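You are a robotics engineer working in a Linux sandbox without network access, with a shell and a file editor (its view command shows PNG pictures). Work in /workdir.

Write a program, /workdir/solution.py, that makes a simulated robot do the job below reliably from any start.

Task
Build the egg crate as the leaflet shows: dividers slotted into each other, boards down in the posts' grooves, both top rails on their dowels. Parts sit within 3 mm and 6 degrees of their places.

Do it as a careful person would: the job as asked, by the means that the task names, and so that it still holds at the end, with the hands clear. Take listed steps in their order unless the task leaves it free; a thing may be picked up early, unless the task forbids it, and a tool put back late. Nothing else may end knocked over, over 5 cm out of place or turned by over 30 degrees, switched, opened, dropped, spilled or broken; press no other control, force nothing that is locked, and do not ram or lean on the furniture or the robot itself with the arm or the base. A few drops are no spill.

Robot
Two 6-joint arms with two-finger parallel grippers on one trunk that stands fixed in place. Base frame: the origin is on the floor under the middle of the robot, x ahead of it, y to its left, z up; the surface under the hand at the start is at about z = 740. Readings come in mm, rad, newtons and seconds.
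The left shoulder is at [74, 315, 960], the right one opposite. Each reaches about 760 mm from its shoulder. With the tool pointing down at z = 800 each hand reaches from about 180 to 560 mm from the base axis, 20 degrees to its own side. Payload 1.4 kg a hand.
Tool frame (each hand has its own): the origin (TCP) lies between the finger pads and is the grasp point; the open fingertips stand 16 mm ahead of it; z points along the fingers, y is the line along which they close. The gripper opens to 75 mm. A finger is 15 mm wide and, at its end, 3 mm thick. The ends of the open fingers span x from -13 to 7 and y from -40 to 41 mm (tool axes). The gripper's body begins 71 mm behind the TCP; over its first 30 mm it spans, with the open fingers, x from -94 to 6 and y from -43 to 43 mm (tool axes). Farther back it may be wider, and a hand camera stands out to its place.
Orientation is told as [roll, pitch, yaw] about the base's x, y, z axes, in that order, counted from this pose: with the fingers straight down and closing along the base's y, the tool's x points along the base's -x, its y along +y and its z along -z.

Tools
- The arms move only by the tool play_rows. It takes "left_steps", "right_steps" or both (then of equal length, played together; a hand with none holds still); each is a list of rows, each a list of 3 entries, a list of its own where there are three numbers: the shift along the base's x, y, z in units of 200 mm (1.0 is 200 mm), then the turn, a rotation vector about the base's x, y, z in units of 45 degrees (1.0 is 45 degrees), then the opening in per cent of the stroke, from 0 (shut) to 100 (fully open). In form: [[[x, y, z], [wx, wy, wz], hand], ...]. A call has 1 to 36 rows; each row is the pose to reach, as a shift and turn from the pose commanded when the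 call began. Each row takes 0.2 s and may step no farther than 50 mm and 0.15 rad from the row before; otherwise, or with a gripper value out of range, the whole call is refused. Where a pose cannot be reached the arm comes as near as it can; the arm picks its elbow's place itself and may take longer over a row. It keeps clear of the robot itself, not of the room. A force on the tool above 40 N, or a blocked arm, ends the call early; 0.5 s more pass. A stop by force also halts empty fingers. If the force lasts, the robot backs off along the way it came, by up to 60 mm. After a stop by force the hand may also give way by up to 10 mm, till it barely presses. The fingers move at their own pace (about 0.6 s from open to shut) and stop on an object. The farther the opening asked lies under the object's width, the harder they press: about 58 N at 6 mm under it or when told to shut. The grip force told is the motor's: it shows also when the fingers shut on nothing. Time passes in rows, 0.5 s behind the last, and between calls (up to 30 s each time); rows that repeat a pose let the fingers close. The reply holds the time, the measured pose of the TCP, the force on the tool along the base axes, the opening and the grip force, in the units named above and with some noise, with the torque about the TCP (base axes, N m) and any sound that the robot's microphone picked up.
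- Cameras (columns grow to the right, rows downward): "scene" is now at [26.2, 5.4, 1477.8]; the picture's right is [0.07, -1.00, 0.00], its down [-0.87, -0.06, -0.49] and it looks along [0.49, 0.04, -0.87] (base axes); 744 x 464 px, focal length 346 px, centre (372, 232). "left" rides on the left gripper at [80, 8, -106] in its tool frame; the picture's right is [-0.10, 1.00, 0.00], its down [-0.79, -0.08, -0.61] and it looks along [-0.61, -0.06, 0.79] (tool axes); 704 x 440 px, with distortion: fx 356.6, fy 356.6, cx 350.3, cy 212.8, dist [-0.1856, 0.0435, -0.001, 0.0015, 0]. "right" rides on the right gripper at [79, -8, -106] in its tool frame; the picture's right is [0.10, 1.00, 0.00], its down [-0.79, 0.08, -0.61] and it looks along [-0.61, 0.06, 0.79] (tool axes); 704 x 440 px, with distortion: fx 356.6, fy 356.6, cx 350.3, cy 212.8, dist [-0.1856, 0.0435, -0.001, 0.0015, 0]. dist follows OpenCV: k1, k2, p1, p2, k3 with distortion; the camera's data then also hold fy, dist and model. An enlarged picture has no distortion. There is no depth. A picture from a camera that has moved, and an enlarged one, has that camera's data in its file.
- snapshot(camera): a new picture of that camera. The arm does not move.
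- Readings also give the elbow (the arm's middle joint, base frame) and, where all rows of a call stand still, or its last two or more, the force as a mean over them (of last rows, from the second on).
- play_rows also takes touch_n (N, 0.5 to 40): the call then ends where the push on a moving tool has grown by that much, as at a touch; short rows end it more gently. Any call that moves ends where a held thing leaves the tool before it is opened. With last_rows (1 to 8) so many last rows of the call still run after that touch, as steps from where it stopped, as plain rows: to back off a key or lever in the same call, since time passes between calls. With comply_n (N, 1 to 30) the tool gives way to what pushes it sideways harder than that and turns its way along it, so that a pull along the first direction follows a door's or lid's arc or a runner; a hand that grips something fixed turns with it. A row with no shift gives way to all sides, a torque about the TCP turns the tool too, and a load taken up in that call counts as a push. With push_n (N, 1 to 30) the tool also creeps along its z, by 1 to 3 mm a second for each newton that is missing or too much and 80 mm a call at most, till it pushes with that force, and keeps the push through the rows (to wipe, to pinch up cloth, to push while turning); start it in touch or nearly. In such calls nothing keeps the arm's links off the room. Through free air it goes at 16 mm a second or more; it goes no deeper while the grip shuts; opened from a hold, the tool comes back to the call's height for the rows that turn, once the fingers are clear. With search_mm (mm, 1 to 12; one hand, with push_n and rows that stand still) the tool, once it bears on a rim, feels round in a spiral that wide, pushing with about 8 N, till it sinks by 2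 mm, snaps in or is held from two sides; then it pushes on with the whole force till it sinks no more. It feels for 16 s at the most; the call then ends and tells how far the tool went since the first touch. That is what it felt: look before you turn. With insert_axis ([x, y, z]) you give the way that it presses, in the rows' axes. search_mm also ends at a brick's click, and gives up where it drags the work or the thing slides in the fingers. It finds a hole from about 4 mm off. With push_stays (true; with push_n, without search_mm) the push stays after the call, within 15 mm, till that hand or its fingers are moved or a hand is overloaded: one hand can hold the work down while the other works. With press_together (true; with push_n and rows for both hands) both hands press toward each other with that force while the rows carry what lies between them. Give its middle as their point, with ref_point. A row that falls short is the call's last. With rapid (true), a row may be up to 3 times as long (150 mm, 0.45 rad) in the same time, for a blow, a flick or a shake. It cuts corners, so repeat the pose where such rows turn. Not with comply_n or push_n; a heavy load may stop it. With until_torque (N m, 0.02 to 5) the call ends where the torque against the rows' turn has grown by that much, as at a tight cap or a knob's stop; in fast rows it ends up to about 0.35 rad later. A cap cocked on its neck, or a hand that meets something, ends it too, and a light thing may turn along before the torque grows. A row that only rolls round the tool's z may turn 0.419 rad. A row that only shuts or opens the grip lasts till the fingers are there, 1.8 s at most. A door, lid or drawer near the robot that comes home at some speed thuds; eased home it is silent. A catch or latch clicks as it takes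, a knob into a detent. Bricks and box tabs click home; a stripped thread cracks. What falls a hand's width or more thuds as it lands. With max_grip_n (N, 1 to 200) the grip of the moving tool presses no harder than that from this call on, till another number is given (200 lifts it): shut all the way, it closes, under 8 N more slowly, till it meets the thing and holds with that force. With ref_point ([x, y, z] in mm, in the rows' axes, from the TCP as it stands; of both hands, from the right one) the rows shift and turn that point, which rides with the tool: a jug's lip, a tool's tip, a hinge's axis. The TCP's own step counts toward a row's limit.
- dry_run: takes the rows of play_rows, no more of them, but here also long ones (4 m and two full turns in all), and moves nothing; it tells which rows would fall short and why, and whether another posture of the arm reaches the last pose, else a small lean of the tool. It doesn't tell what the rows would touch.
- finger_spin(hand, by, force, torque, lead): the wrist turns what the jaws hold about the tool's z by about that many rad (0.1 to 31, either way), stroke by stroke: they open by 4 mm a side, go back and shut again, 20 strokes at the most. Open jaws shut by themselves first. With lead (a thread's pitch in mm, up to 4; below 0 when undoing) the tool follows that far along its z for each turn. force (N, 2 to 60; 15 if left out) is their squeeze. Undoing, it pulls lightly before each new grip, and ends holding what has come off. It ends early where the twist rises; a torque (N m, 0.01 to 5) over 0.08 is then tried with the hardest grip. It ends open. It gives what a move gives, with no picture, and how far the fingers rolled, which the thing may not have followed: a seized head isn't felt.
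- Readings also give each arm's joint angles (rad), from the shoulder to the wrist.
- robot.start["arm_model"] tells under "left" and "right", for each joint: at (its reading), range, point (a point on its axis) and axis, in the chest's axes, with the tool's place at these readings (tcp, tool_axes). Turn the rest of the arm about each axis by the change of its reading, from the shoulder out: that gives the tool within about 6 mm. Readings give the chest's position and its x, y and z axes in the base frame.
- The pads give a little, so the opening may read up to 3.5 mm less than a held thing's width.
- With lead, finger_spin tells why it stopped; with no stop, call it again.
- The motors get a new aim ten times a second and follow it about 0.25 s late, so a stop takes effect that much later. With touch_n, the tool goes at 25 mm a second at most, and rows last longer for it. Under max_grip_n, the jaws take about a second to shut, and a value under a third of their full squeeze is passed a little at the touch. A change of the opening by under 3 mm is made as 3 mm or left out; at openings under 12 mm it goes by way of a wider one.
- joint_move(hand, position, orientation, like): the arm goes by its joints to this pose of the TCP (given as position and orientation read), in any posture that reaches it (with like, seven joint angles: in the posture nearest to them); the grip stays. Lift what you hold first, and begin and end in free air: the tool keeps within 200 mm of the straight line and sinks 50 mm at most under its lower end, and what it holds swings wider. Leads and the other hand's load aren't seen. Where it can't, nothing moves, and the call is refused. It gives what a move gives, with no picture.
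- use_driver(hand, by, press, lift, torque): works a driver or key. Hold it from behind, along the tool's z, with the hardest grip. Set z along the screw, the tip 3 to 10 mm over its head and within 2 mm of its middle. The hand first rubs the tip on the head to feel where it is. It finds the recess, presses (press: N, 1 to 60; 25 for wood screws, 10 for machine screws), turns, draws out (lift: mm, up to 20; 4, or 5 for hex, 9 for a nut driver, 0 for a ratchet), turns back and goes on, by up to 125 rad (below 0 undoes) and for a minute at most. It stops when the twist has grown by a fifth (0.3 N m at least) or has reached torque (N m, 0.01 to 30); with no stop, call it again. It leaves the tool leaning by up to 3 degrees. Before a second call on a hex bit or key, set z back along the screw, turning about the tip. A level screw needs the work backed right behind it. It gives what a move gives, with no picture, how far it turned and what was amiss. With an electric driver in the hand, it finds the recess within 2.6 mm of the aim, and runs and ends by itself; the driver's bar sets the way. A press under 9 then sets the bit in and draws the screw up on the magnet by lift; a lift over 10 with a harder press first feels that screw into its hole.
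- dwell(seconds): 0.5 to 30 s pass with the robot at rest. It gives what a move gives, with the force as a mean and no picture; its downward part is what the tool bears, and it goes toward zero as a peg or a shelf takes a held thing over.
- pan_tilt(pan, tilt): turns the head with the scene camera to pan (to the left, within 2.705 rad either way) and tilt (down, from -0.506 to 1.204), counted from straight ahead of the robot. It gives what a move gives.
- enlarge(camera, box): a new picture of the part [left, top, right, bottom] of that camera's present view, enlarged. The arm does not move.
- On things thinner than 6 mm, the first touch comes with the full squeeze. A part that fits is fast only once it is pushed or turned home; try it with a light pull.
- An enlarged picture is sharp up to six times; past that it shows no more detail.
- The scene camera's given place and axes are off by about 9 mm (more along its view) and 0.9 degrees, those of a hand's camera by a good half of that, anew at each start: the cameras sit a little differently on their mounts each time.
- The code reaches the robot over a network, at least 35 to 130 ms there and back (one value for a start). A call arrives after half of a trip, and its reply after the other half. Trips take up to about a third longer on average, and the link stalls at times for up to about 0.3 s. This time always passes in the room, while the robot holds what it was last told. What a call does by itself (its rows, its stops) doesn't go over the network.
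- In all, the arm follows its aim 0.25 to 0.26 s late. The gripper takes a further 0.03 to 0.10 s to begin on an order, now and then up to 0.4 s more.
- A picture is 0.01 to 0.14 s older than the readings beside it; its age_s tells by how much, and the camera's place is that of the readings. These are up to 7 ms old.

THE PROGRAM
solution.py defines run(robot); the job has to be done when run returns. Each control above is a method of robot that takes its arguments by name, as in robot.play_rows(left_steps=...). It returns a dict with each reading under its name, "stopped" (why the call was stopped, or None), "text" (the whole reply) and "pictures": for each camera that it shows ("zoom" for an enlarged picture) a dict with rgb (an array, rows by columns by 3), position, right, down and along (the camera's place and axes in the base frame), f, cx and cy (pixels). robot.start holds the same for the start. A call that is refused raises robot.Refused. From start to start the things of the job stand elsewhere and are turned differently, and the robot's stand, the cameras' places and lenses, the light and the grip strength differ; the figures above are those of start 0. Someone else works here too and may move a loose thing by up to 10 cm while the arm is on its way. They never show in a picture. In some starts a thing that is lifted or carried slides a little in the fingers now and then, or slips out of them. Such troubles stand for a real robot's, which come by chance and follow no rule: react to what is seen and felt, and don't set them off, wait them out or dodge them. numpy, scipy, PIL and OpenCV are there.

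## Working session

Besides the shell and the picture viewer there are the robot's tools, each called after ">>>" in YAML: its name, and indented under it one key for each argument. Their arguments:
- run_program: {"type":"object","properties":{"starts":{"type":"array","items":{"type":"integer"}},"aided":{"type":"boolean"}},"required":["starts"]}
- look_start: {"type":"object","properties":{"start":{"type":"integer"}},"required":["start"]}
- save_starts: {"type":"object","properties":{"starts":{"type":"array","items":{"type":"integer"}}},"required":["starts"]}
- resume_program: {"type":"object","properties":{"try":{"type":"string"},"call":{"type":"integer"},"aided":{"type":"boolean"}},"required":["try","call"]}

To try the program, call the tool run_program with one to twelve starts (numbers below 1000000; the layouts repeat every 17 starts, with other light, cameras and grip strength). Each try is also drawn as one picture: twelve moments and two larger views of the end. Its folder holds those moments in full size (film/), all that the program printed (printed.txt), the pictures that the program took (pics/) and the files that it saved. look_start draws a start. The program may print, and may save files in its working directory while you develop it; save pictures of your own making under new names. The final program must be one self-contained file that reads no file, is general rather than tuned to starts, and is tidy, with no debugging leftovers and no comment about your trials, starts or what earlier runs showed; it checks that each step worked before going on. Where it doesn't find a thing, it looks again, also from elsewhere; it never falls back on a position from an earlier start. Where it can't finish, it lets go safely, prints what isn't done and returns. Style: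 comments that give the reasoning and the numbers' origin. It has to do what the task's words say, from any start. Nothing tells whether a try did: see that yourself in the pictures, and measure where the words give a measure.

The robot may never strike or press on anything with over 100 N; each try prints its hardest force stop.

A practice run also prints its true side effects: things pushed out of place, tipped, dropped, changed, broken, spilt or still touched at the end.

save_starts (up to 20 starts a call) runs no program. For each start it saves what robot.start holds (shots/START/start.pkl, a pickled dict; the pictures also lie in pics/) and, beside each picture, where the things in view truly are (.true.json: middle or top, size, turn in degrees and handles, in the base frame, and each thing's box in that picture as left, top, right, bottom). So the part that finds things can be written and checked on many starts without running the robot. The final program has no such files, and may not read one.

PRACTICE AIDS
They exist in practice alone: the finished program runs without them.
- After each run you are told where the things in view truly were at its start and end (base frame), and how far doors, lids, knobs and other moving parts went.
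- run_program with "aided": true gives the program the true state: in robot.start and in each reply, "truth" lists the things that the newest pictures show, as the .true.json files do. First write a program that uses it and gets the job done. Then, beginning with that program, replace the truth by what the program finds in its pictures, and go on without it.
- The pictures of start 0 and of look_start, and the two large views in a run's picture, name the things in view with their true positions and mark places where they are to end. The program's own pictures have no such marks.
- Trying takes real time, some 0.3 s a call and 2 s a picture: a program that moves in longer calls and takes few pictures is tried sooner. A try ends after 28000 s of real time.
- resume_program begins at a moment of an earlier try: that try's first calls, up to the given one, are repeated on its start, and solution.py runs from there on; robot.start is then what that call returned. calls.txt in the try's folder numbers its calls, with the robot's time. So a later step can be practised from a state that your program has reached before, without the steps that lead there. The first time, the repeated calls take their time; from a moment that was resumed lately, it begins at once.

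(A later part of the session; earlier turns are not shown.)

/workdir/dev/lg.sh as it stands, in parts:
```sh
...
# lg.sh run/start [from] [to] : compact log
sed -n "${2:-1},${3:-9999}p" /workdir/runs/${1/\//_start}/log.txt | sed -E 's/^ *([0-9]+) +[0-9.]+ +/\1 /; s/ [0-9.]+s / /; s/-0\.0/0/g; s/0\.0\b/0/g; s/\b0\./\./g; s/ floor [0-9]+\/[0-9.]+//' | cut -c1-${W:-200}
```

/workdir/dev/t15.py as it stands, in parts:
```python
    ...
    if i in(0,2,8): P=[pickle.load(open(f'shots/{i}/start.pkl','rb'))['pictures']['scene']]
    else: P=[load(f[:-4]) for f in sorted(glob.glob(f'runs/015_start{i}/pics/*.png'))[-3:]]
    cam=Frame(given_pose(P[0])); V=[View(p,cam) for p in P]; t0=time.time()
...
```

```bash
cd /workdir; cat dev/ev.py | head -30; python3 dev/ev.py 027/62 | tail -40 | cut -c1-220
```

```text
import sys,re,glob
# ev.py run/start [from_call to_call]: event summary
for a in [x for x in sys.argv[1:] if '/' in x]:
    rng=[int(x) for x in sys.argv[1:] if '/' not in x]+[0,99999][len([x for x in sys.argv[1:] if '/' not in x]):]
    print('==',a); out=''
    for l in open(glob.glob('/workdir/runs/'+a.replace('/','_start'))[0]+'/log.txt'):
        m=re.match(r' *(\d+) +([\d.]+) +(.*)',l)
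        if not m: continue
        c,t,r=int(m[1]),m[2],m[3]
        if not rng[0]<=c<=rng[1]: continue
        def sh(s): return re.sub(r'\b0\.','.',re.sub(r'-?\b0\.0\b','0',s))
        if r.startswith('pick'): out+=f'\n{c} {r}:'
        elif r.startswith('look#'):
            n=re.match(r'look#(\d+)',r)[1]
            if 'AT' in r: out+=f' #{n}'+sh(r.split('AT')[1])
            lo=[s for s in re.findall(r'\d+/(0\.\d+)',r) if float(s)<.55]
            if lo: out+=f' (#{n} low {min(lo)})'
        elif r.startswith('settle'):
            m=re.search(r'(\d+) pulses -> ([\d.inf]+)',r)
            if int(m[1])>5: out+=f' <{m[1]}p {m[2]}>'
        elif r.startswith('insert') and 'RAISED' not in r: out+=' |I'
        elif r.startswith('swing'): out+=' v'
        elif r.startswith('let_go'): out+=' |L'
        elif r.startswith('gripped'): out+=' '+r.split(' q')[0][8:]
        elif r.startswith('seek'): out+=' {'+sh(r[11:])+'}'
        elif r.split()[0] in('thread','lowered','grip','watch','park','insert','prepare','find_kit','kit','fingers','left','right') and 'RAISED' not in r: pass
        else: out+=f'\n  !{c} '+r[:200]
    print(out)
  !1529 slide floor 
  !1529 inspect
  !1538 seat long divider OK [-0.5 1.1 0.2 0.9 0.1 0.0]
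  !1538 seat long divider OK [-0.6 1.3 0.1 1.0 -0.0 0.0]
  !1538 seat cross divider OK [0.2 0.3 0.3 -0.0 -0.0 -0.3]
  !1538 seat cross divider OK [-0.2 0.7 0.3 0.1 -0.1 -0.1]
  !1538 seat cross divider OK [0.1 0.2 0.5 0.1 -0.1 -0.3]
  !1538 seat post OK [0.3 -0.3 0.1 -0.1 0.4 -0.4]
  !1538 seat post OK [-0.1 -0.1 -0.1 0.1 0.0 0.5]
  !1538 seat post OK [-0.2 0.2 0.2 -0.2 0.0 0.2]
  !1538 seat post OK [0.3 0.1 -0.1 -0.3 -0.3 -0.6]
  !1538 seat side board OK [-0.3 0.6 0.2 0.9 0.3 0.2]
  !1538 seat side board OK [0.0 0.1 0.9 0.9 0.0 0.0]
  !1538 seat end board NO [-1.4 1.1 2.9 -1.3 0.0 0.1]
  !1538 seat end board OK [0.0 -0.3 1.1 0.1 0.1 0.1]
  !1538 seat top rail OK [-0.5 0.2 0.1 0.5 -0.1 -0.1]
  !1538 seat top rail OK [0.2 -0.0 0.3 -0.0 0.1 -0.0]
  !1538 advance RAISED Halt no end board is in reach
  !1538 recover 
  !1541 take_stock  (#335 low 0.54)
  !1546 slide floor 
  !1546 inspect
  !1555 seat long divider OK [-0.5 1.0 0.3 0.9 0.1 0.1]
  !1555 seat long divider OK [-0.7 1.2 0.3 1.0 0.1 0.1]
  !1555 seat cross divider OK [0.0 0.3 0.2 -0.0 -0.1 -0.3]
  !1555 seat cross divider OK [-0.1 0.7 0.2 0.1 -0.2 -0.1]
  !1555 seat cross divider OK [-0.0 0.2 0.3 0.1 0.2 -0.3]
  !1555 seat post OK [0.3 -0.2 0.1 -0.0 0.3 -0.1]
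  !1555 seat post OK [-0.2 -0.2 -0.1 0.2 0.1 0.2]
  !1555 seat post OK [-0.0 0.3 0.2 -0.2 -0.1 0.3]
  !1555 seat post OK [0.1 0.2 0.4 -0.1 -0.1 -0.7]
  !1555 seat side board OK [-0.4 0.7 0.1 0.9 0.3 0.2]
  !1555 seat side board OK [0.0 0.3 0.5 0.9 0.1 0.0]
  !1555 seat end board NO [-1.4 1.1 2.8 -1.3 0.0 0.1]
  !1555 seat end board OK [0.0 -0.2 0.9 0.1 0.1 0.0]
  !1555 seat top rail OK [-0.6 0.1 0.0 0.4 -0.1 -0.1]
  !1555 seat top rail OK [0.2 0.0 0.2 0.0 0.1 -0.0]
  !1555 advance RAISED Halt no end board is in reach
  !1555 finish
  !1559 END real 2868 s
```

```bash
cd /workdir; python3 dev/ev.py 027/58 | cut -c1-200 | head -120
```

```text
== 027/58

  !25 slide floor  13.8 w14 d8 cost 0.0
  !38 drag left floor [368.9 32.2 -178.4] 12
  !44 dragged [335.9 20.8 -179.6] goal [340.0 20.0 -180.0] |L {short stand [1.7 -.2 0 0 0 .2]}
52 pick long divider: 3.0 w4 d22 cost 0.3 |I
  !72 STOPPED play_rows left joints allow a turn about the tool's z of: [1.222, -3.142] stopped in row 6 (left hand): the held thing left the tool; the commanded pose is now the measured one
  !72 insert RAISED Halt a part has slipped out of the fingers
  !72 recover 
  !73 lose long divider |L
  !79 take_stock 
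  !86 find_fallen long divider
  !87 locate#1 3s long divider score 1.12 [212.2 232.1 747.9] up [-0.1 9.4 -3.3]
  !88 locate#2 6s long divider score 2.07 [210.1 231.8 749.8] up [-0.2 9.4 -3.4]
  !91 locate#3 6s long divider score 2.00 [210.6 232.2 749.6] up [-0.3 -9.9 1.7]
  !91 turned long divider [0.0 0.0 50.0 0.0 180.0 0.0]
  !91 seat long divider NO not entered
  !91 found long divider [210.8 232.6 747.5] up [0.0 -9.8 -1.8] on None
94 pick long divider: <6p 1.87> 48.8 w50 d4 cost 3.0
  !119 hand_over long divider
  !120 hand_over RAISED Halt the left arm has no free way
  !120 recover 
  !125 take_stock 
  !132 hand_over long divider {short stand [.8 -.3 0 0 0 -.1]} 3.2 w4 d22 cost 0.3 |L
  !159 turned long divider [0.0 0.0 0.0 0.0 0.0 180.0] |I #44[6.3 .8 33.8 .1 -.9 .1] <12p 1.92> #45[2.5 2.4 14.5 -1.8 -.3 .1] <12p 2.19> #46[2.9 1.6 15.1 -2.2 0 -.2] <12p 2.36> #47[3.1 1.9 15.1 -2.5 .
  !248 RETREAT #50[-3.8 -1.4 19.6 -1.7 .8 .3] #51[.4 -.7 29.0 -.9 -.1 .3] #52[2.0 1.6 14.0 -.4 -.5 -.1] v v v #53[2.2 -.5 5.7 -.7 -.2 .2] <12p 1.68> #54[1.5 .1 2.5 -1.5 0 0] <12p 1.52> #55[1.6 -.1 3.0
  !316 seat long divider OK [1.2 -0.5 0.3 -0.3 -0.0 0.0]
320 pick long divider: 3.0 w4 d22 cost 0.3 |I #64[.1 3.1 25.9 .4 .2 .1] #65[-.5 -1.6 12.1 -.1 -.2 0] #66[1.0 -1.2 13.8 0 -.7 -.2] v #67[-2.1 .7 5.8 .7 .2 -.2] #68[2.4 .4 4.1 .3 -.4 .1] v #69[1.6 .4 .2
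  !386 seat long divider OK [1.8 0.2 0.2 -0.2 -0.1 0.0]
390 pick cross divider: <6p 2.53> 3.0 w4 d18 cost 0.3 |I #78[-4.9 -7.2 66.7 -.4 -.5 -1.6]
  !427 leans [-0.2 -1.0 0.3 -1.5] ends [0, 1] plumb 24.0 {long divider [.8 .3 0 5.1 0 0]} {long divider [.7 .2 0 5.1 0 0]} #79[-4.6 5.5 46.0 .3 .1 -.8]
  !434 leans [-2.4 -1.0 -2.0 -1.6] ends [0, 1] plumb 17.0 <12p 0.97> {long divider [2.6 -.2 0 -5.0 0 .1]} {long divider [.8 .3 .1 5.1 0 0]} #80[-.1 -3.5 27.2 -1.6 -1.5 -.8]
  !451 leans [-4.2 -2.6 -0.1 -5.0] ends [np.int64(0)] plumb 17.0 {long divider [.7 .7 .1 5.6 0 .1]} #81[-3.0 -2.3 31.8 -.7 -8.6 .4]
  !457 leans [-4.1 -2.6 -2.4 -4.9] ends [0, 1] plumb 17.0 <12p 2.27> {long divider [.3 .3 0 5.3 0 -.1]} #82[-.5 -2.4 28.2 -.9 -1.0 .1]
  !473 leans [-4.0 -1.8 -4.0 -1.7] ends [0, 1] plumb 17.0 #83[-2.4 -3.2 27.6 -1.1 -.6 .2]
  !479 leans [-4.0 -3.2 -4.0 -3.2] ends [0, 1] plumb 17.0 v v #84[-4.4 -2.9 20.0 -.7 -.1 .1]
  !484 leans [-4.2 -3.1 -4.2 -3.0] ends [0, 1] plumb 17.0 {hand [5.3 1.5 3.7 .2 -.9 0]} {long divider [-1.0 -.6 .3 -14.3 .1 -.2]} {cross divider [5.5 -.2 6.8 0 .9 .1]} {long divider [.1 -1.7 -.4 -6.8 
  !492 leans [-1.8 -3.0 2.0 -1.9] ends [np.int64(0)] plumb 24.0 {long divider [1.1 .2 .2 4.5 -.2 .4]} #86[-.8 -3.1 7.0 -.5 -.2 -.6]
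  !499 leans [-0.6 -3.1 -0.5 -3.6] ends [0, 1] plumb 24.0 <12p 2.95> {cross divider [.4 .2 -5.1 .1 -.3 0]} #87[.5 -3.7 1.0 -.8 -.4 -.4]
  !514 leans [-0.1 -3.0 0.0 -3.6] ends [0, 1] plumb 24.0 <7p 0.52> {hand [-.2 -.1 .4 -.1 .7 0]} {cross divider [0 0 -3.4 -.2 0 -.1]} #88[.6 -.8 2.9 -1.0 -.9 -.4]
  !524 leans [0.4 -0.5 0.3 -0.8] ends [0, 1] plumb 24.0 v #89[.1 -.4 1.3 -.9 -1.0 -.4]
  !528 leans [0.2 -0.1 0.1 -0.4] ends [0, 1] plumb 24.0 |L #90[-.1 -.5 .1 -.2 -.1 -.4] #91[-.1 -.5 .1 -.1 0 -.4]
  !538 seat cross divider OK [-0.1 -0.5 0.1 -0.1 0.0 -0.4]
541 pick cross divider: <6p 4.74> <8p 5.28>
  !574 grip RAISED Halt the fingers did not get round the cross divider
  !574 recover 
  !579 take_stock 
  !586 inspect
  !595 seat long divider OK [0.6 0.4 0.3 0.0 -0.0 0.0]
  !595 seat long divider OK [0.3 0.5 0.3 0.1 -0.1 0.1]
  !595 seat cross divider OK [-0.1 -0.5 0.3 -0.1 0.0 -0.3]
598 pick cross divider: 3.0 w4 d18 cost 0.3 |I #112[1.9 5.7 70.7 1.0 1.0 -.2] #113[-1.3 .5 53.2 0 .8 -.1] #114[-1.4 1.2 53.1 0 .9 -.3] v #115[.2 -.6 46.6 -.5 .3 -.4] <12p 1.75> #116[-1.8 1.6 29.2 1.0 
  !687 seat cross divider OK [0.9 0.6 0.1 0.1 -0.0 0.5]
690 pick cross divider: 3.0 w4 d18 cost 0.1 |I #129[2.5 5.4 70.2 .6 .2 1.0] #130[-1.4 -.1 52.7 .3 .1 1.1] #131[-1.5 2.4 53.7 .2 .8 .6] v v v #132[1.0 4.0 44.6 .5 .2 .4] {long divider [-.4 0 0 -4.8 0 0
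  !792 seat cross divider OK [1.0 0.8 -0.1 0.1 -0.1 0.0] {long stand [0 1.0 0 0 0 0]}
796 pick post: 23.2 w24 d26 cost 0.1 |I #145[-1.1 1.2 29.6 .5 .1 -.2] <8p 0.82> #146[1.0 -2.1 17.5 -.6 -.3 0] v #147[-.1 0 11.0 .1 .1 .1] #148[-.2 .3 -.1 .5 .1 0] |L #149[-.1 .3 .1 0 .2 -.1] #150[0 .3
  !851 seat post OK [-0.0 0.3 0.1 0.1 0.1 0.0]
851 pick post: 23.2 w24 d26 cost 0.1 |I #155[1.7 -2.7 30.3 -.1 -.5 -.2] #156[-1.6 .4 16.9 .4 0 -.4] v #157[.5 -.4 11.6 .1 -.6 -.5] #158[-.4 -.2 0 .2 -.3 .1] |L #159[-.4 -.1 -.1 .1 -.1 -.1] #160[-.2 -.
  !902 seat post OK [-0.2 -0.1 0.3 0.1 0.1 0.0]
902 pick post: 23.2 w24 d26 cost 0.8 |I #165[2.9 -.3 30.3 -1.4 -.4 .2] <7p 0.69> #166[-1.4 -.8 17.7 -.9 .6 .5] v #167[.2 .5 8.8 -.3 .1 .4] {post block [-.1 -.6 0 0 0 .3]} #168[.2 .4 .3 -.6 -.1 -.3] |L
  !958 seat post OK [0.2 0.3 -0.1 -0.2 -0.0 -1.1]
958 pick post: 23.2 w24 d26 cost 0.0 |I #175[-.8 -1.2 29.3 -.3 .3 .7] #176[2.7 1.7 18.2 .4 -.7 .1] v #177[-.8 -.4 11.5 -.4 .7 .2] #178[-.1 -.4 -.3 -.1 .1 .2] |L #179[-.3 -.3 0 -.1 -.1 0] #180[-.4 -.3 
  !1007 seat post OK [-0.4 -0.3 0.3 0.1 -0.2 -0.1]
1007 pick side board: 5.1 w6 d19 cost 0.3 |I #185[2.5 2.3 104.7 -.2 -.4 .1] #186[.9 -.4 85.8 -.3 -.4 -.3] v #187[-1.3 1.2 77.8 .5 .7 -.3] <12p 0.50> #188[-1.1 -.3 76.5 .2 1.6 -.1] v #189[-2.7 1.4 69.4
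  !1092 seat side board OK [2.0 0.6 0.1 0.0 0.1 0.2]
1092 pick side board: {top rail [13.0 15.8 -.1 0 0 -6.9]} 5.1 w6 d19 cost 0.6 |I {top rail [-1.3 -4.5 0 0 0 -2.1]} {top rail [-9.4 -12.7 .6 0 0 8.7]} #200[1.6 2.9 100.9 .2 0 .1] #201[-1.2 -2.6 86.5 -.
  !1186 seat side board OK [0.5 2.3 0.0 1.0 -0.1 -0.0]
1190 pick end board: 5.1 w6 d20 cost 0.5 |I #218[3.6 5.2 98.7 .6 .2 0] #219[-1.2 .3 87.3 .5 .2 .4] #220[-1.1 1.8 85.8 .8 .2 -.1] v #221[.2 .1 77.2 0 -.4 0] <12p 3.87> #222[-.4 -1.5 73.3 -.5 1.8 .3] #2
  !1301 RETREAT #228[5.8 .2 87.8 -.4 -.2 -.5] #229[3.1 4.6 98.5 .3 .2 -.5] {long stand [-.2 -.1 0 0 0 .2]} #230[-1.7 -.2 87.2 0 .2 0] #231[5.1 -5.4 79.3 -.4 -.8 -.4] #232[-2.4 1.1 77.6 .4 3.4 -.4] v {
  !1391 RETREAT {side board [0 .4 .1 -4.6 .1 -.1]} #239[6.6 .1 87.2 -.1 .2 -.7] {side board [-1.9 -.2 -.1 4.9 0 .1]} #240[3.0 7.2 101.9 .8 .7 -.7] #241[-1.9 -.2 86.6 .3 .4 .2] #242[-1.3 .1 86.4 .4 .3 
  !1495 RETREAT {side board [1.2 .7 0 -4.3 0 -.1]} #251[5.6 .8 88.3 -.3 .1 -.5]
  !1505 insert RAISED Halt the end board does not go in
  !1505 recover 
  !1511 take_stock 
  !1518 inspect {hand [.1 -.2 1.4 0 .1 0]}
  !1527 seat long divider OK [1.0 0.5 0.3 0.1 0.0 -0.0]
  !1527 seat long divider OK [0.8 0.5 0.3 0.0 0.0 0.0]
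  !1527 seat cross divider OK [0.5 -1.4 0.3 0.0 0.1 0.0]
  !1527 seat cross divider OK [-0.3 0.5 0.2 -0.1 -0.3 -0.1]
  !1527 seat cross divider OK [-0.5 1.3 0.4 -0.0 0.1 0.1]
  !1527 seat post OK [0.1 0.5 0.2 0.1 -0.3 0.4]
  !1527 seat post OK [-0.2 -0.2 0.2 0.1 -0.0 0.1]
  !1527 seat post OK [-0.1 -0.3 0.5 0.1 0.1 0.6]
  !1527 seat post OK [-0.3 -0.3 0.4 0.1 -0.0 0.1]
  !1527 seat side board OK [-0.2 -0.5 0.5 -5.7 0.1 0.2]
  !1527 seat side board OK [-0.2 1.2 0.1 1.3 0.1 -0.3] |I {end board [-2.8 -.5 .6 -.2 1.4 .1]} #263[2.5 5.6 101.7 .1 1.1 .1] {long divider [2.7 .2 0 .1 .1 0]} {side board [.4 -2.4 -.2 3.2 0 .2]} #264[
  !1636 RETREAT #276[3.3 -2.7 93.1 -.2 1.3 -.6] #277[3.5 3.2 100.2 .3 -.3 -.3] #278[-.7 .7 86.9 .5 .3 .1] v #279[.7 -.7 79.2 -.1 -.3 .1] <12p 1.40> #280[-3.8 1.4 77.5 -.8 2.2 0] <12p 2.20> #281[-1.9 2
  !1832 RETREAT {side board [-.2 -1.8 0 3.7 0 -.2]} {post [0 -.4 .2 1.0 0 -.1]} {post [1.4 0 -.1 -.2 3.8 -1.9]} #298[1.0 .2 88.4 .2 1.8 -1.1] #299[3.3 3.7 101.0 .3 1.2 -.9] #300[-2.5 -1.2 87.1 .3 .9 .
  !1910 RETREAT #310[8.6 -1.7 88.9 -1.1 -2.0 .1]
  !1915 insert RAISED Halt the end board does not go in
  !1915 recover 
  !1921 take_stock 
  !1928 inspect
  !1937 seat long divider OK [1.5 0.5 0.4 0.1 0.0 -0.0]
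  !1937 seat long divider OK [1.5 0.2 0.3 -0.4 0.1 -0.0]
  !1937 seat cross divider OK [0.3 -1.1 0.3 0.2 0.0 0.1]
  !1937 seat cross divider OK [-0.1 1.5 0.3 -0.1 0.3 -0.4]
  !1937 seat cross divider OK [-0.3 1.0 0.4 -0.1 0.2 0.1]
  !1937 seat post OK [0.3 -0.2 0.2 0.1 -0.2 0.3]
  !1937 seat post OK [0.4 -0.3 0.3 -0.1 -0.0 0.0]
  !1937 seat post OK [-0.1 -0.7 0.5 -0.2 -0.0 0.1]
  !1937 seat post OK [-0.3 -0.1 0.5 0.0 -0.0 0.4]
  !1937 seat side board OK [-0.2 -0.2 0.4 -0.4 0.0 -0.3]
  !1937 seat side board OK [0.1 1.5 0.1 1.2 0.1 0.2] |I {end board [0 0 0 -.1 0 0]} #322[.9 2.4 103.6 .5 .6 -.1] <8p 0.91> #323[-.5 -.5 85.2 1.4 .4 -.1] <12p 2.35> #324[1.3 1.3 87.3 2.3 1.0 -.3] <12p 
  !2179 RETREAT #342[2.2 -3.0 87.7 -.1 .5 -.4] #343[2.2 4.0 101.8 .8 -.1 -.3] <6p 0.99> #344[-.7 1.2 85.3 .9 .4 -.4] v v {long stand [-.1 -.3 0 0 0 .1]} #345[.6 .4 78.5 .6 0 -.5] <8p 0.93> #346[-2.2 .
  !2353 RETREAT #360[5.8 -.2 87.1 0 .1 -.7] #361[3.4 4.2 103.1 .5 .7 -.7] <6p 0.81> #362[-1.6 -1.0 85.4 .4 .3 0] #363[-.3 .1 87.7 1.3 .6 -.1] v #364[1.2 -1.9 78.8 .7 .2 -.1] <11p 0.87> #365[-2.3 1.1 7
  !2461 RETREAT #369[.1 -1.8 93.1 3.8 3.3 -.8]
  !2466 insert RAISED Halt the end board does not go in
  !2466 recover 
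  !2472 take_stock 
  !2479 inspect
  !2488 seat long divider OK [1.6 0.4 0.3 0.1 0.0 -0.0]
  !2488 seat long divider OK [1.4 0.2 0.3 -0.4 0.0 -0.0]
  !2488 seat cross divider OK [0.6 -1.2 0.2 0.2 0.3 0.0]
  !2488 seat cross divider OK [-0.1 1.5 0.4 -0.1 0.2 -0.4]
  !2488 seat cross divider OK [-0.7 1.0 0.5 -0.1 0.0 -0.0]
  !2488 seat post OK [0.2 0.5 0.2 0.0 -0.4 0.5]
  !2488 seat post OK [-0.1 -0.2 0.1 -0.1 -0.1 0.8]
  !2488 seat post OK [0.1 -0.5 0.5 -0.0 0.1 0.0]
  !2488 seat post OK [-0.3 -0.1 0.4 0.1 -0.0 0.2]
```

```bash
cd /workdir; awk '$1>=1190 && $1<=1400' runs/027_start58/log.txt | sed -E 's/^ *([0-9]+) +[0-9.]+ +/\1 /; s/ [0-9.]+s / /; s/-0\.0/0/g; s/0\.0\b/0/g; s/\b0\./\./g; s/ floor [0-9]+\/[0-9.]+//' | cut -c1-190 | head -80
```

```text
1190 look#212 672/.73 2286/.91 hand[-.6 -.3 .2 .1 0 .3][-.1 -.1 0] @[335.9 21.6 -179.6] z1007.2
1190 pick end board
1190 grip right end board 
1195 look#213 1146/.70 1409/.75 hand[1.8 .2 -1.4 .1 -.1 0] end b 247/.87[-.1 -.2 0 0 0 0]
1197 settle [4.7 -1.9 -3.1 .7 -.1 -.3] 1 pulses -> .38 [-1.5 -.5 .1 .1 -.2 0]
1199 look#214 1124/.68 1361/.74 hand[-1.8 -.1 .6 -.1 0 -.3] end b 218/.89[.3 .3 0 .4 -.1 -.1]
1201 settle [4.3 -1.2 -2.3 .5 0 -.3] 1 pulses -> .55 [-.1 -.9 0 .2 0 .5]
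1203 look#215 1225/.68 1319/.75 hand[-.3 .6 .4 -.1 -.1 .1] end b 224/.91[.1 -.2 0 -.2 0 .1]
1203 settle [-.4 -.1 .4 .3 -.1 .6] 0 pulses -> .59 [-.4 -.1 .4 .3 -.1 .6]
1204 gripped 5.1 w6 d20 cost .5 q [7.6 48.7 -15.7 63.0 27.4 -103.2]
1208 look#216 1078/.63 1354/.78 hand[.5 -.1 -.1 0 .1 0] end b 201/.93[0 .9 .3 .6 0 .5] long  1381/.61[0 0 0]
1208 watch left
1211 look#217 659/.71 2276/.91 hand[-.5 0 -.1 0 -.1 0][0 0 0] @[335.8 21.7 -179.6] z1003.6
1211 insert end board [-105.0 0]
1214 thread q [35.8 45.6 -34.7 62.4 22.7 -54.6]
1217 look#218 874/.80 1754/.88 1217/.87 hand[0 .1 -.1 0 0 .1] end b 225/.88[.2 0 .7 .1 .3 0][0 -.1 0] AT[3.6 5.2 98.7 .6 .2 0]
1218 lowered [8.1 8.2] -> [2.6 4.3 -1.5 .4 .1 -.1]
1224 settle [1.7 -3.4 -3.0 .3 -.1 0] 5 pulses -> .67 [0 .3 -.7 0 .1 -.1]
1227 look#219 943/.80 1724/.88 1251/.87 hand[-.8 .6 .2 0 0 -.1] end b 238/.87[0 0 0 0 0 0][0 0 0] AT[-1.2 .3 87.3 .5 .2 .4]
1230 settle [-.8 1.1 -.4 -.1 .1 -.4] 3 pulses -> .68 [-.1 .2 .9 .3 .1 -.2]
1233 look#220 918/.82 1722/.87 1259/.87 hand[.2 -.3 0 0 0 .1] end b 235/.89[-.1 .1 0 .1 0 0][0 0 0] AT[-1.1 1.8 85.8 .8 .2 -.1]
1234 swing [6.8] [-.2 10.1 -.8 .4 .1 -.4]
1234 lowered [-1.5 -.6] -> [.3 -.1 -1.0 0 -.4 -.1]
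1237 look#221 976/.81 1705/.88 1292/.86 hand[.2 .1 .2 0 0 0] end b 245/.84[0 0 0 0 0 0][0 -.1 0] AT[.2 .1 77.2 0 -.4 0]
1249 settle [-.8 .6 -.3 -.2 3.2 .3] 12 pulses -> 3.87 [3.2 1.6 2.2 -.9 .9 .2]
1252 look#222 925/.81 1718/.88 1312/.88 hand[-.1 .1 0 0 0 .1] end b 245/.86[.1 .1 .1 .1 -.1 0][-.1 0 0] AT[-.4 -1.5 73.3 -.5 1.8 .3]
1255 settle [2.9 1.6 2.2 -.8 1.0 .3] 3 pulses -> .94 [.1 -.2 .5 -.5 .6 .2]
1258 look#223 929/.81 1730/.88 1318/.87 hand[.2 0 0 0 0 0] end b 249/.87[0 0 .1 0 0 0][.1 0 0] AT[-2.0 .7 76.2 -.2 2.3 .2]
1259 swing [7.0] [-.9 7.4 -2.3 2.6 -.6 -.6]
1260 lowered [1.3 3.0] -> [1.8 .4 -6.4 -.1 -.3 0]
1263 look#224 907/.81 1710/.88 1369/.87 hand[.1 -.1 -.1 0 0 0] end b 237/.86[0 0 -.1 0 0 0][-.1 0 0] AT[-.6 1.0 62.2 -.1 2.3 .1]
1276 lowered [65.1 59.3] -> [3.0 2.3 12.7 .5 .4 -.5]
1280 seek moved post [-.6 -.3 .2 .5 -2.7 6.0]
1280 seek moved post [.5 -.3 0 4.9 -.3 2.5]
1280 seek moved post [-.2 -.2 1.1 .8 -5.5 .3]
1280 seek moved post [-1.1 -.5 1.4 -.3 -4.4 -7.4]
1280 look#225 830/.75 1828/.82 1566/.81 hand[0 -.2 .1 0 0 0] end b 161/.80[0 .1 0 0 0 0][0 -.1 0] AT[3.1 2.6 12.6 .5 .4 -.6]
1283 lowered [13.1 12.1] -> [2.8 2.6 12.0 .5 .4 -.5]
1287 seek moved short stand [-.8 -.3 0 0 0 .5]
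1287 seek moved post [0 -.2 .1 -1.5 -.2 0]
1287 seek moved post [.3 -.2 1.1 1.6 1.0 .3]
1287 look#226 834/.72 1830/.82 1543/.80 hand[-.2 .3 -.1 0 0 0] end b 159/.82[.1 0 0 0 0 0][0 0 0] AT[3.1 2.6 12.2 .5 .4 -.6]
1290 lowered [12.8 11.7] -> [2.6 2.3 11.6 .6 .5 -.5]
1294 seek moved post [.3 -.2 1.4 1.8 1.3 .3]
1294 look#227 823/.72 1839/.81 1552/.80 hand[.1 -.1 0 0 0 0] end b 164/.82[0 .1 -.1 0 0 0][0 0 0] AT[3.0 2.6 11.5 .6 .4 -.6]
1300 lowered [12.1 11.0] -> [2.3 2.3 10.3 .5 .4 -.5]
1301 RETREAT
1311 look#228 936/.79 1730/.88 1230/.87 hand[0 .2 .2 -.1 0 -.1] end b 234/.85[.2 0 .2 0 0 0][.1 .2 0] AT[5.8 .2 87.8 -.4 -.2 -.5]
1314 thread q [35.7 45.9 -35.4 62.9 23.0 -54.0]
1317 look#229 851/.81 1753/.88 1214/.86 hand[.9 -.9 -.6 .1 0 .2] end b 227/.87[0 0 -.2 0 0 0][.1 0 0] AT[3.1 4.6 98.5 .3 .2 -.5]
1318 lowered [8.0 8.0] -> [3.0 4.3 -5.4 .2 -.1 -.2]
1323 settle [6.4 -1.5 1.7 -.3 .5 .4] 4 pulses -> .51 [-.5 -.8 -.3 -.3 .1 .2]
1326 seek moved long stand [-.2 -.1 0 0 0 .2]
1326 look#230 925/.81 1728/.88 1250/.85 hand[-.9 1.0 .4 -.1 0 -.2] end b 240/.85[-.2 0 0 0 0 0][-.1 0 0] AT[-1.7 -.2 87.2 0 .2 0]
1330 settle [-1.5 .4 .1 -.5 .1 0] 4 pulses -> 6.37 [7.0 5.0 4.2 -.7 1.0 .4]
1333 look#231 968/.82 1700/.88 1234/.87 hand[.4 .1 0 0 0 .1] end b 239/.87[.2 0 .1 0 0 0][.1 0 0] AT[5.1 -5.4 79.3 -.4 -.8 -.4]
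1333 lowered [-6.0 3.1] -> [7.2 -6.1 -1.1 -.8 -3.6 -.3]
1336 settle [4.2 -1.5 2.5 .2 .3 .1] 2 pulses -> .97 [.1 0 -.7 0 -.6 .2]
1339 look#232 895/.82 1742/.87 1314/.87 hand[-.4 -.4 -.2 .1 -.1 0] end b 245/.85[.1 0 -.1 0 -.1 0][0 0 0] AT[-2.4 1.1 77.6 .4 3.4 -.4]
1340 swing [8.6] [.1 4.8 5.0 -2.8 .3 1.4]
1341 lowered [3.0 1.8] -> [2.3 .2 1.9 .1 0 -.4]
1344 seek moved long stand [-.2 -.5 0 0 0 .3]
1344 look#233 917/.81 1737/.88 1324/.88 hand[.1 -.1 -.1 0 0 0] end b 249/.84[-.1 0 .1 0 .1 0][0 .1 0] AT[.8 .3 70.6 .1 2.6 -.6]
1346 settle [-.3 0 -.3 -.1 .2 .5] 2 pulses -> .94 [.7 -.4 .2 0 .2 0]
1349 look#234 921/.81 1730/.88 1334/.88 hand[0 .3 .1 -.1 0 0] end b 248/.85[-.1 0 -.1 0 0 0][0 0 0] AT[1.3 .7 69.5 .3 2.6 -.2]
1350 swing [6.8] [-.5 4.7 -1.2 1.6 -.2 .3]
1351 swing [2.7] [-.6 .5 1.1 .8 .1 -1.0]
1352 swing [1.5] [-.1 -.3 .7 -.9 -.3 1.1]
1353 lowered [2.2 3.1] -> [1.3 1.3 -1.3 .2 -.1 0]
1356 look#235 885/.82 1703/.86 1361/.88 hand[0 -.1 .1 0 0 0] end b 237/.87[.1 0 0 0 0 0][0 0 0] AT[2.5 1.3 60.8 .2 2.5 -.3]
1369 lowered [63.9 57.7] -> [2.6 2.3 12.8 .4 .5 -.5]
1373 seek moved side board [1.1 -.2 .1 -5.4 0 0]
1373 seek moved post [-1.2 -.2 1.2 .8 -4.1 -4.9]
1373 seek moved post [.8 -.8 .2 4.9 -.5 2.4]
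1373 seek moved post [-.5 -.2 .5 .7 -5.0 .4]
1373 look#236 826/.77 1807/.84 1568/.85 hand[-.2 -.1 -.1 0 -.1 0] end b 158/.80[-.1 .1 0 0 0 0][-.1 0 0] AT[2.9 2.7 12.7 .5 .6 -.6]
1376 lowered [13.5 11.9] -> [2.4 2.6 12.5 .4 .7 -.5]
1380 seek moved side board [-1.1 0 0 5.0 0 -.1]
1380 seek moved post [0 .2 1.5 1.9 1.2 .5]
1380 look#237 853/.78 1799/.85 1546/.85 hand[.1 .2 0 0 0 0] end b 158/.80[.2 .1 .1 0 0 0][0 -.1 0] AT[3.0 2.8 12.2 .5 .6 -.6]
```

```bash
cd /workdir; cat dev/st.py; python3 dev/st.py 027/58 0.8 221 222 224 226
```

```text
import sys,cv2,numpy as np
# st.py run scale n1 n2 ... : stack look overlays
d=sys.argv[1]; s=float(sys.argv[2]); ims=[]
import glob
d=glob.glob('/workdir/runs/'+d.replace('/','_start'))[0]
for n in sys.argv[3:]:
    im=cv2.resize(cv2.imread(d+'/look%03d.jpg'%int(n)),None,fx=s,fy=s,interpolation=cv2.INTER_AREA); cv2.putText(im,n,(3,18),0,.6,(0,255,255),2); ims.append(im)
W=max(i.shape[1] for i in ims)
cv2.imwrite('/workdir/dev/a.png',np.vstack([cv2.copyMakeBorder(i,0,0,0,W-i.shape[1],0) for i in ims]))
```

View /workdir/dev/a.png

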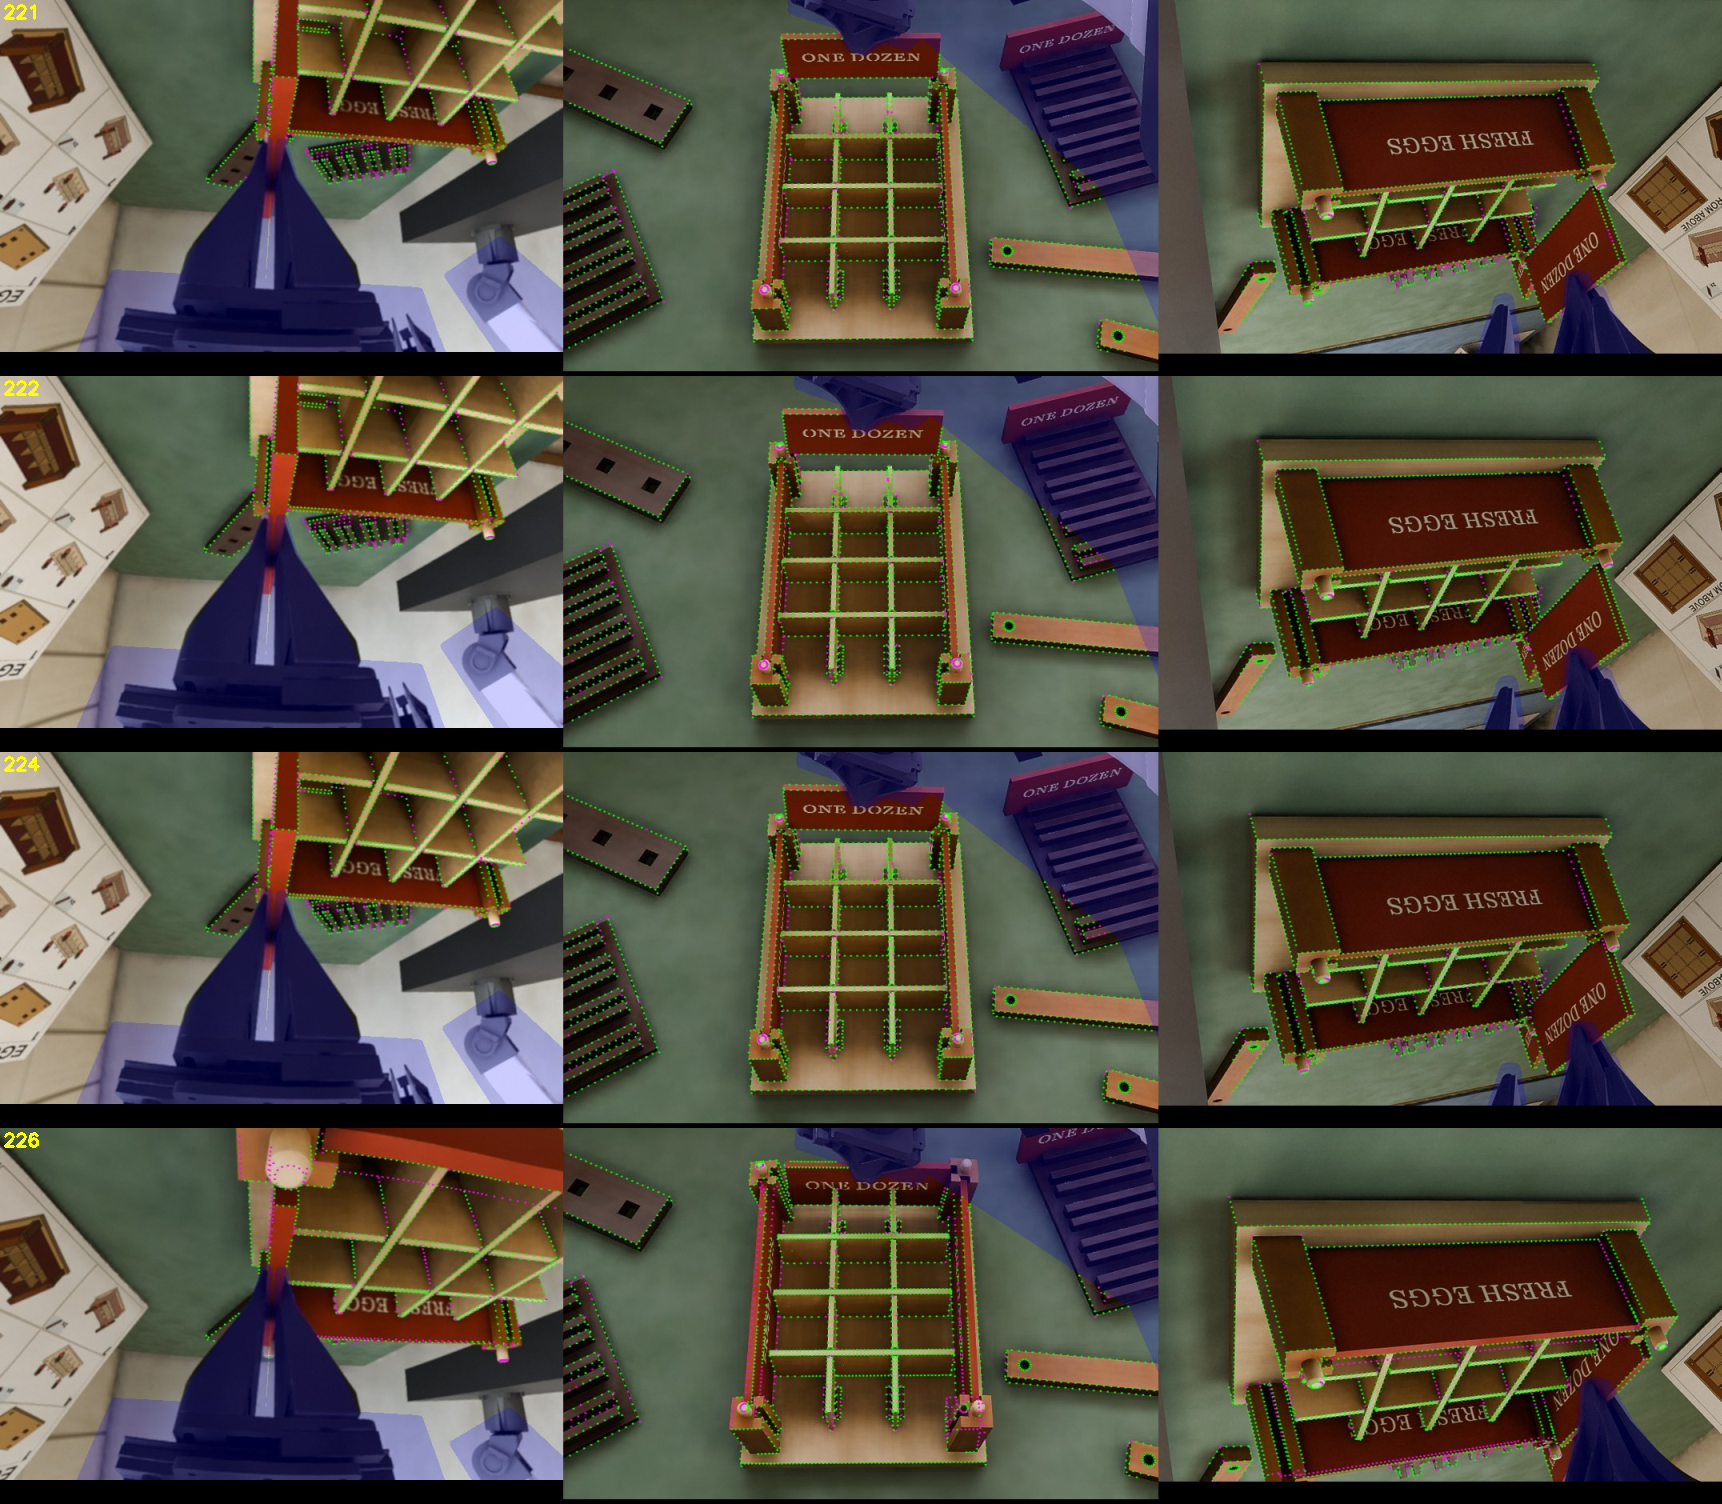

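```bash
cd /workdir; grep -nE "^ *(126[0-3]|127[6-9]|128[0-7])\b" runs/027_start58/calls.txt | cut -c1-150; ls runs/027_start58/pics | grep png | awk 'NR>640 && NR<650'; cat dev/crop.py | head -20
```

```text
1260:1260 1371.9 s play_rows
1261:1261 1371.9 s snapshot
1262:1262 1372.0 s enlarge
1263:1263 1372.1 s enlarge
1276:1276 1392.5 s play_rows
1277:1277 1393.7 s play_rows
1278:1278 1393.7 s snapshot
1279:1279 1393.9 s enlarge
1280:1280 1394.0 s enlarge
1281:1281 1398.3 s play_rows
1282:1282 1400.1 s play_rows
1283:1283 1400.9 s play_rows
1284:1284 1402.2 s play_rows
1285:1285 1402.2 s snapshot
1286:1286 1402.3 s enlarge
1287:1287 1402.4 s enlarge
2502_right.png
2503_zoom.png
2504_zoom.png
2517_right.png
2518_zoom.png
2519_zoom.png
2534_right.png
2535_zoom.png
2536_zoom.png
import cv2,numpy as np,sys
# crop.py out scale x0 y0 x1 y1 gamma files... : grid-annotated crops stacked vertically
out,s=sys.argv[1],float(sys.argv[2]); x0,y0,x1,y1=map(int,sys.argv[3:7]); g=float(sys.argv[7]); ims=[]
for f in sys.argv[8:]:
    im=cv2.imread(f)[y0:y1,x0:x1]; im=(255*(im/255.)**g).astype(np.uint8)
    im=cv2.resize(im,None,fx=s,fy=s,interpolation=cv2.INTER_CUBIC)
    for x in range(-(-x0//50)*50,x1,50):
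        for y in range(-(-y0//50)*50,y1,50):
            p=(int((x-x0+.5)*s),int((y-y0+.5)*s)); cv2.drawMarker(im,p,(0,255,255),0,7); cv2.putText(im,f'{x},{y}',(p[0]+3,p[1]-3),0,.35,(0,255,255),1)
    ims.append(im)
cv2.imwrite(out,np.vstack(ims))
```

```bash
cd /workdir; P=runs/027_start58/pics; ls $P | grep -E "^12[678][0-9].*png"; python3 - <<'E'
import cv2,numpy as np,glob
P='/workdir/runs/027_start58/pics/'
def L(n):
    im=cv2.imread(glob.glob(P+'%d_*.png'%n)[0]); im=(255*(im/255.)**.7).astype(np.uint8); return cv2.resize(im,(880,550),interpolation=cv2.INTER_CUBIC)
cv2.imwrite('/workdir/dev/a.png',np.vstack([np.hstack([L(1262),L(1286)]),np.hstack([L(1263),L(1287)]),np.hstack([L(1261),L(1285)])]))
E
```

```text
1260_right.png
1261_zoom.png
1265_right.png
1266_zoom.png
1268_left.png
1269_zoom.png
1273_right.png
1274_zoom.png
1275_zoom.png
1283_right.png
1284_zoom.png
1285_zoom.png
1289_right.pngTraceback (most recent call last):
  File "<stdin>", line 5, in <module>
  File "<stdin>", line 4, in L
IndexError: list index out of range
```

View /workdir/dev/a.png

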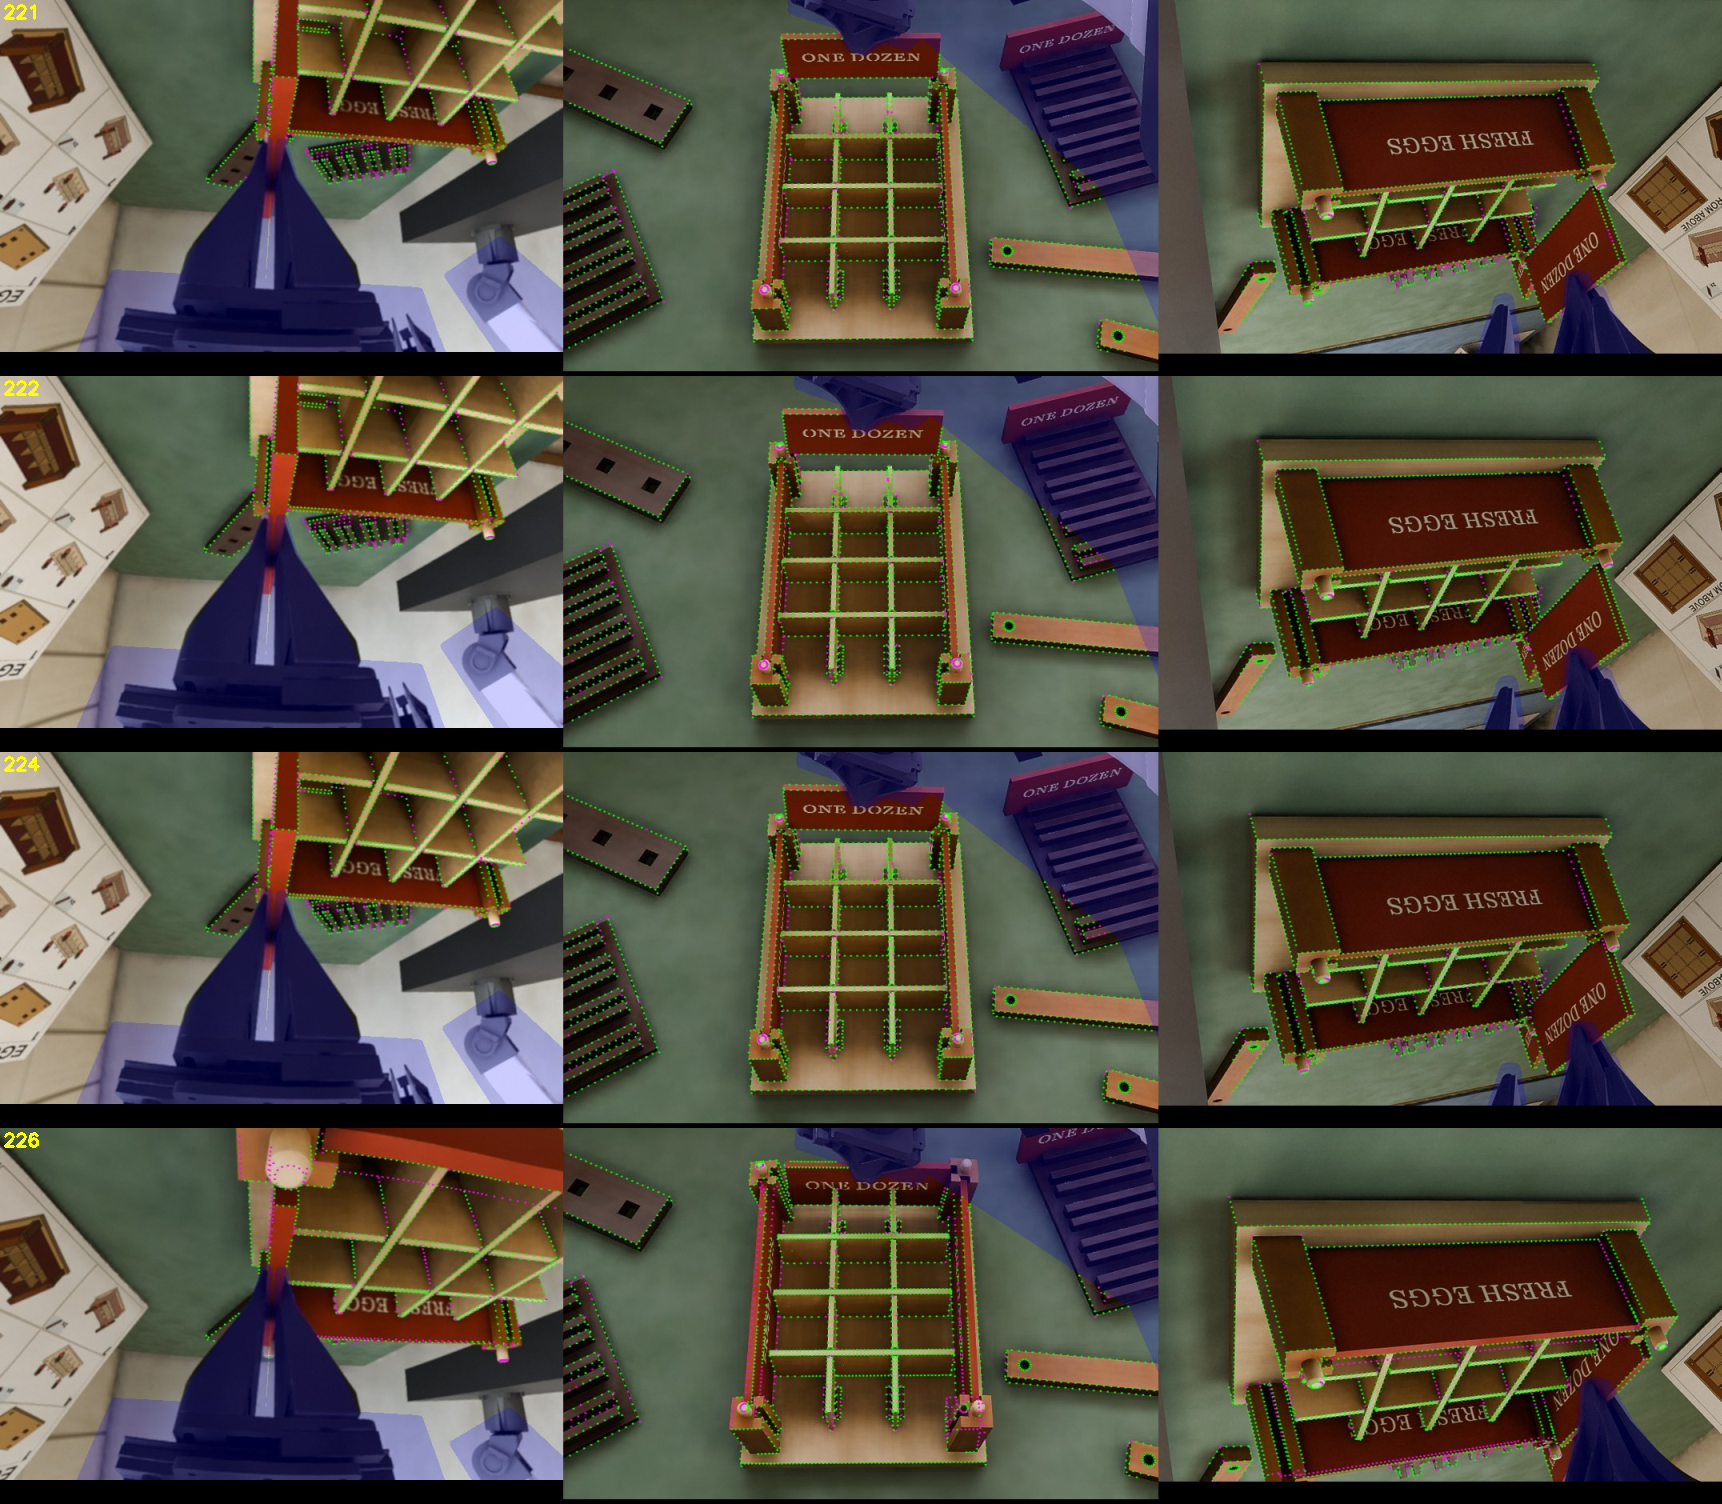

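```bash
cd /workdir; cat > dev/raw.py <<'E'
import cv2,numpy as np,glob,sys,os
# raw.py run/start width cols call... : the raw pictures of snapshot/enlarge calls
d='/workdir/runs/'+sys.argv[1].replace('/','_start'); W=int(sys.argv[2]); C=int(sys.argv[3])
calls=[int(l.split()[0]) for l in open(d+'/calls.txt') if l.split()[-1] in('snapshot','enlarge')]
files=sorted(glob.glob(d+'/pics/*.png'),key=lambda f:int(os.path.basename(f).split('_')[0]))
files=files[len(files)-len(calls):]
ims=[]
for n in map(int,sys.argv[4:]):
    im=cv2.imread(files[calls.index(n)]); im=(255*(im/255.)**.7).astype(np.uint8); im=cv2.resize(im,(W,W*5//8),interpolation=cv2.INTER_CUBIC)
    cv2.putText(im,str(n),(3,18),0,.6,(0,255,255),2); ims.append(im)
while len(ims)%C: ims.append(ims[0]*0)
cv2.imwrite('/workdir/dev/a.png',np.vstack([np.hstack(ims[k:k+C]) for k in range(0,len(ims),C)]))
E
python3 dev/raw.py 027/58 850 2 1262 1286 1263 1287 1261 1285
```

```text
(no output)
```

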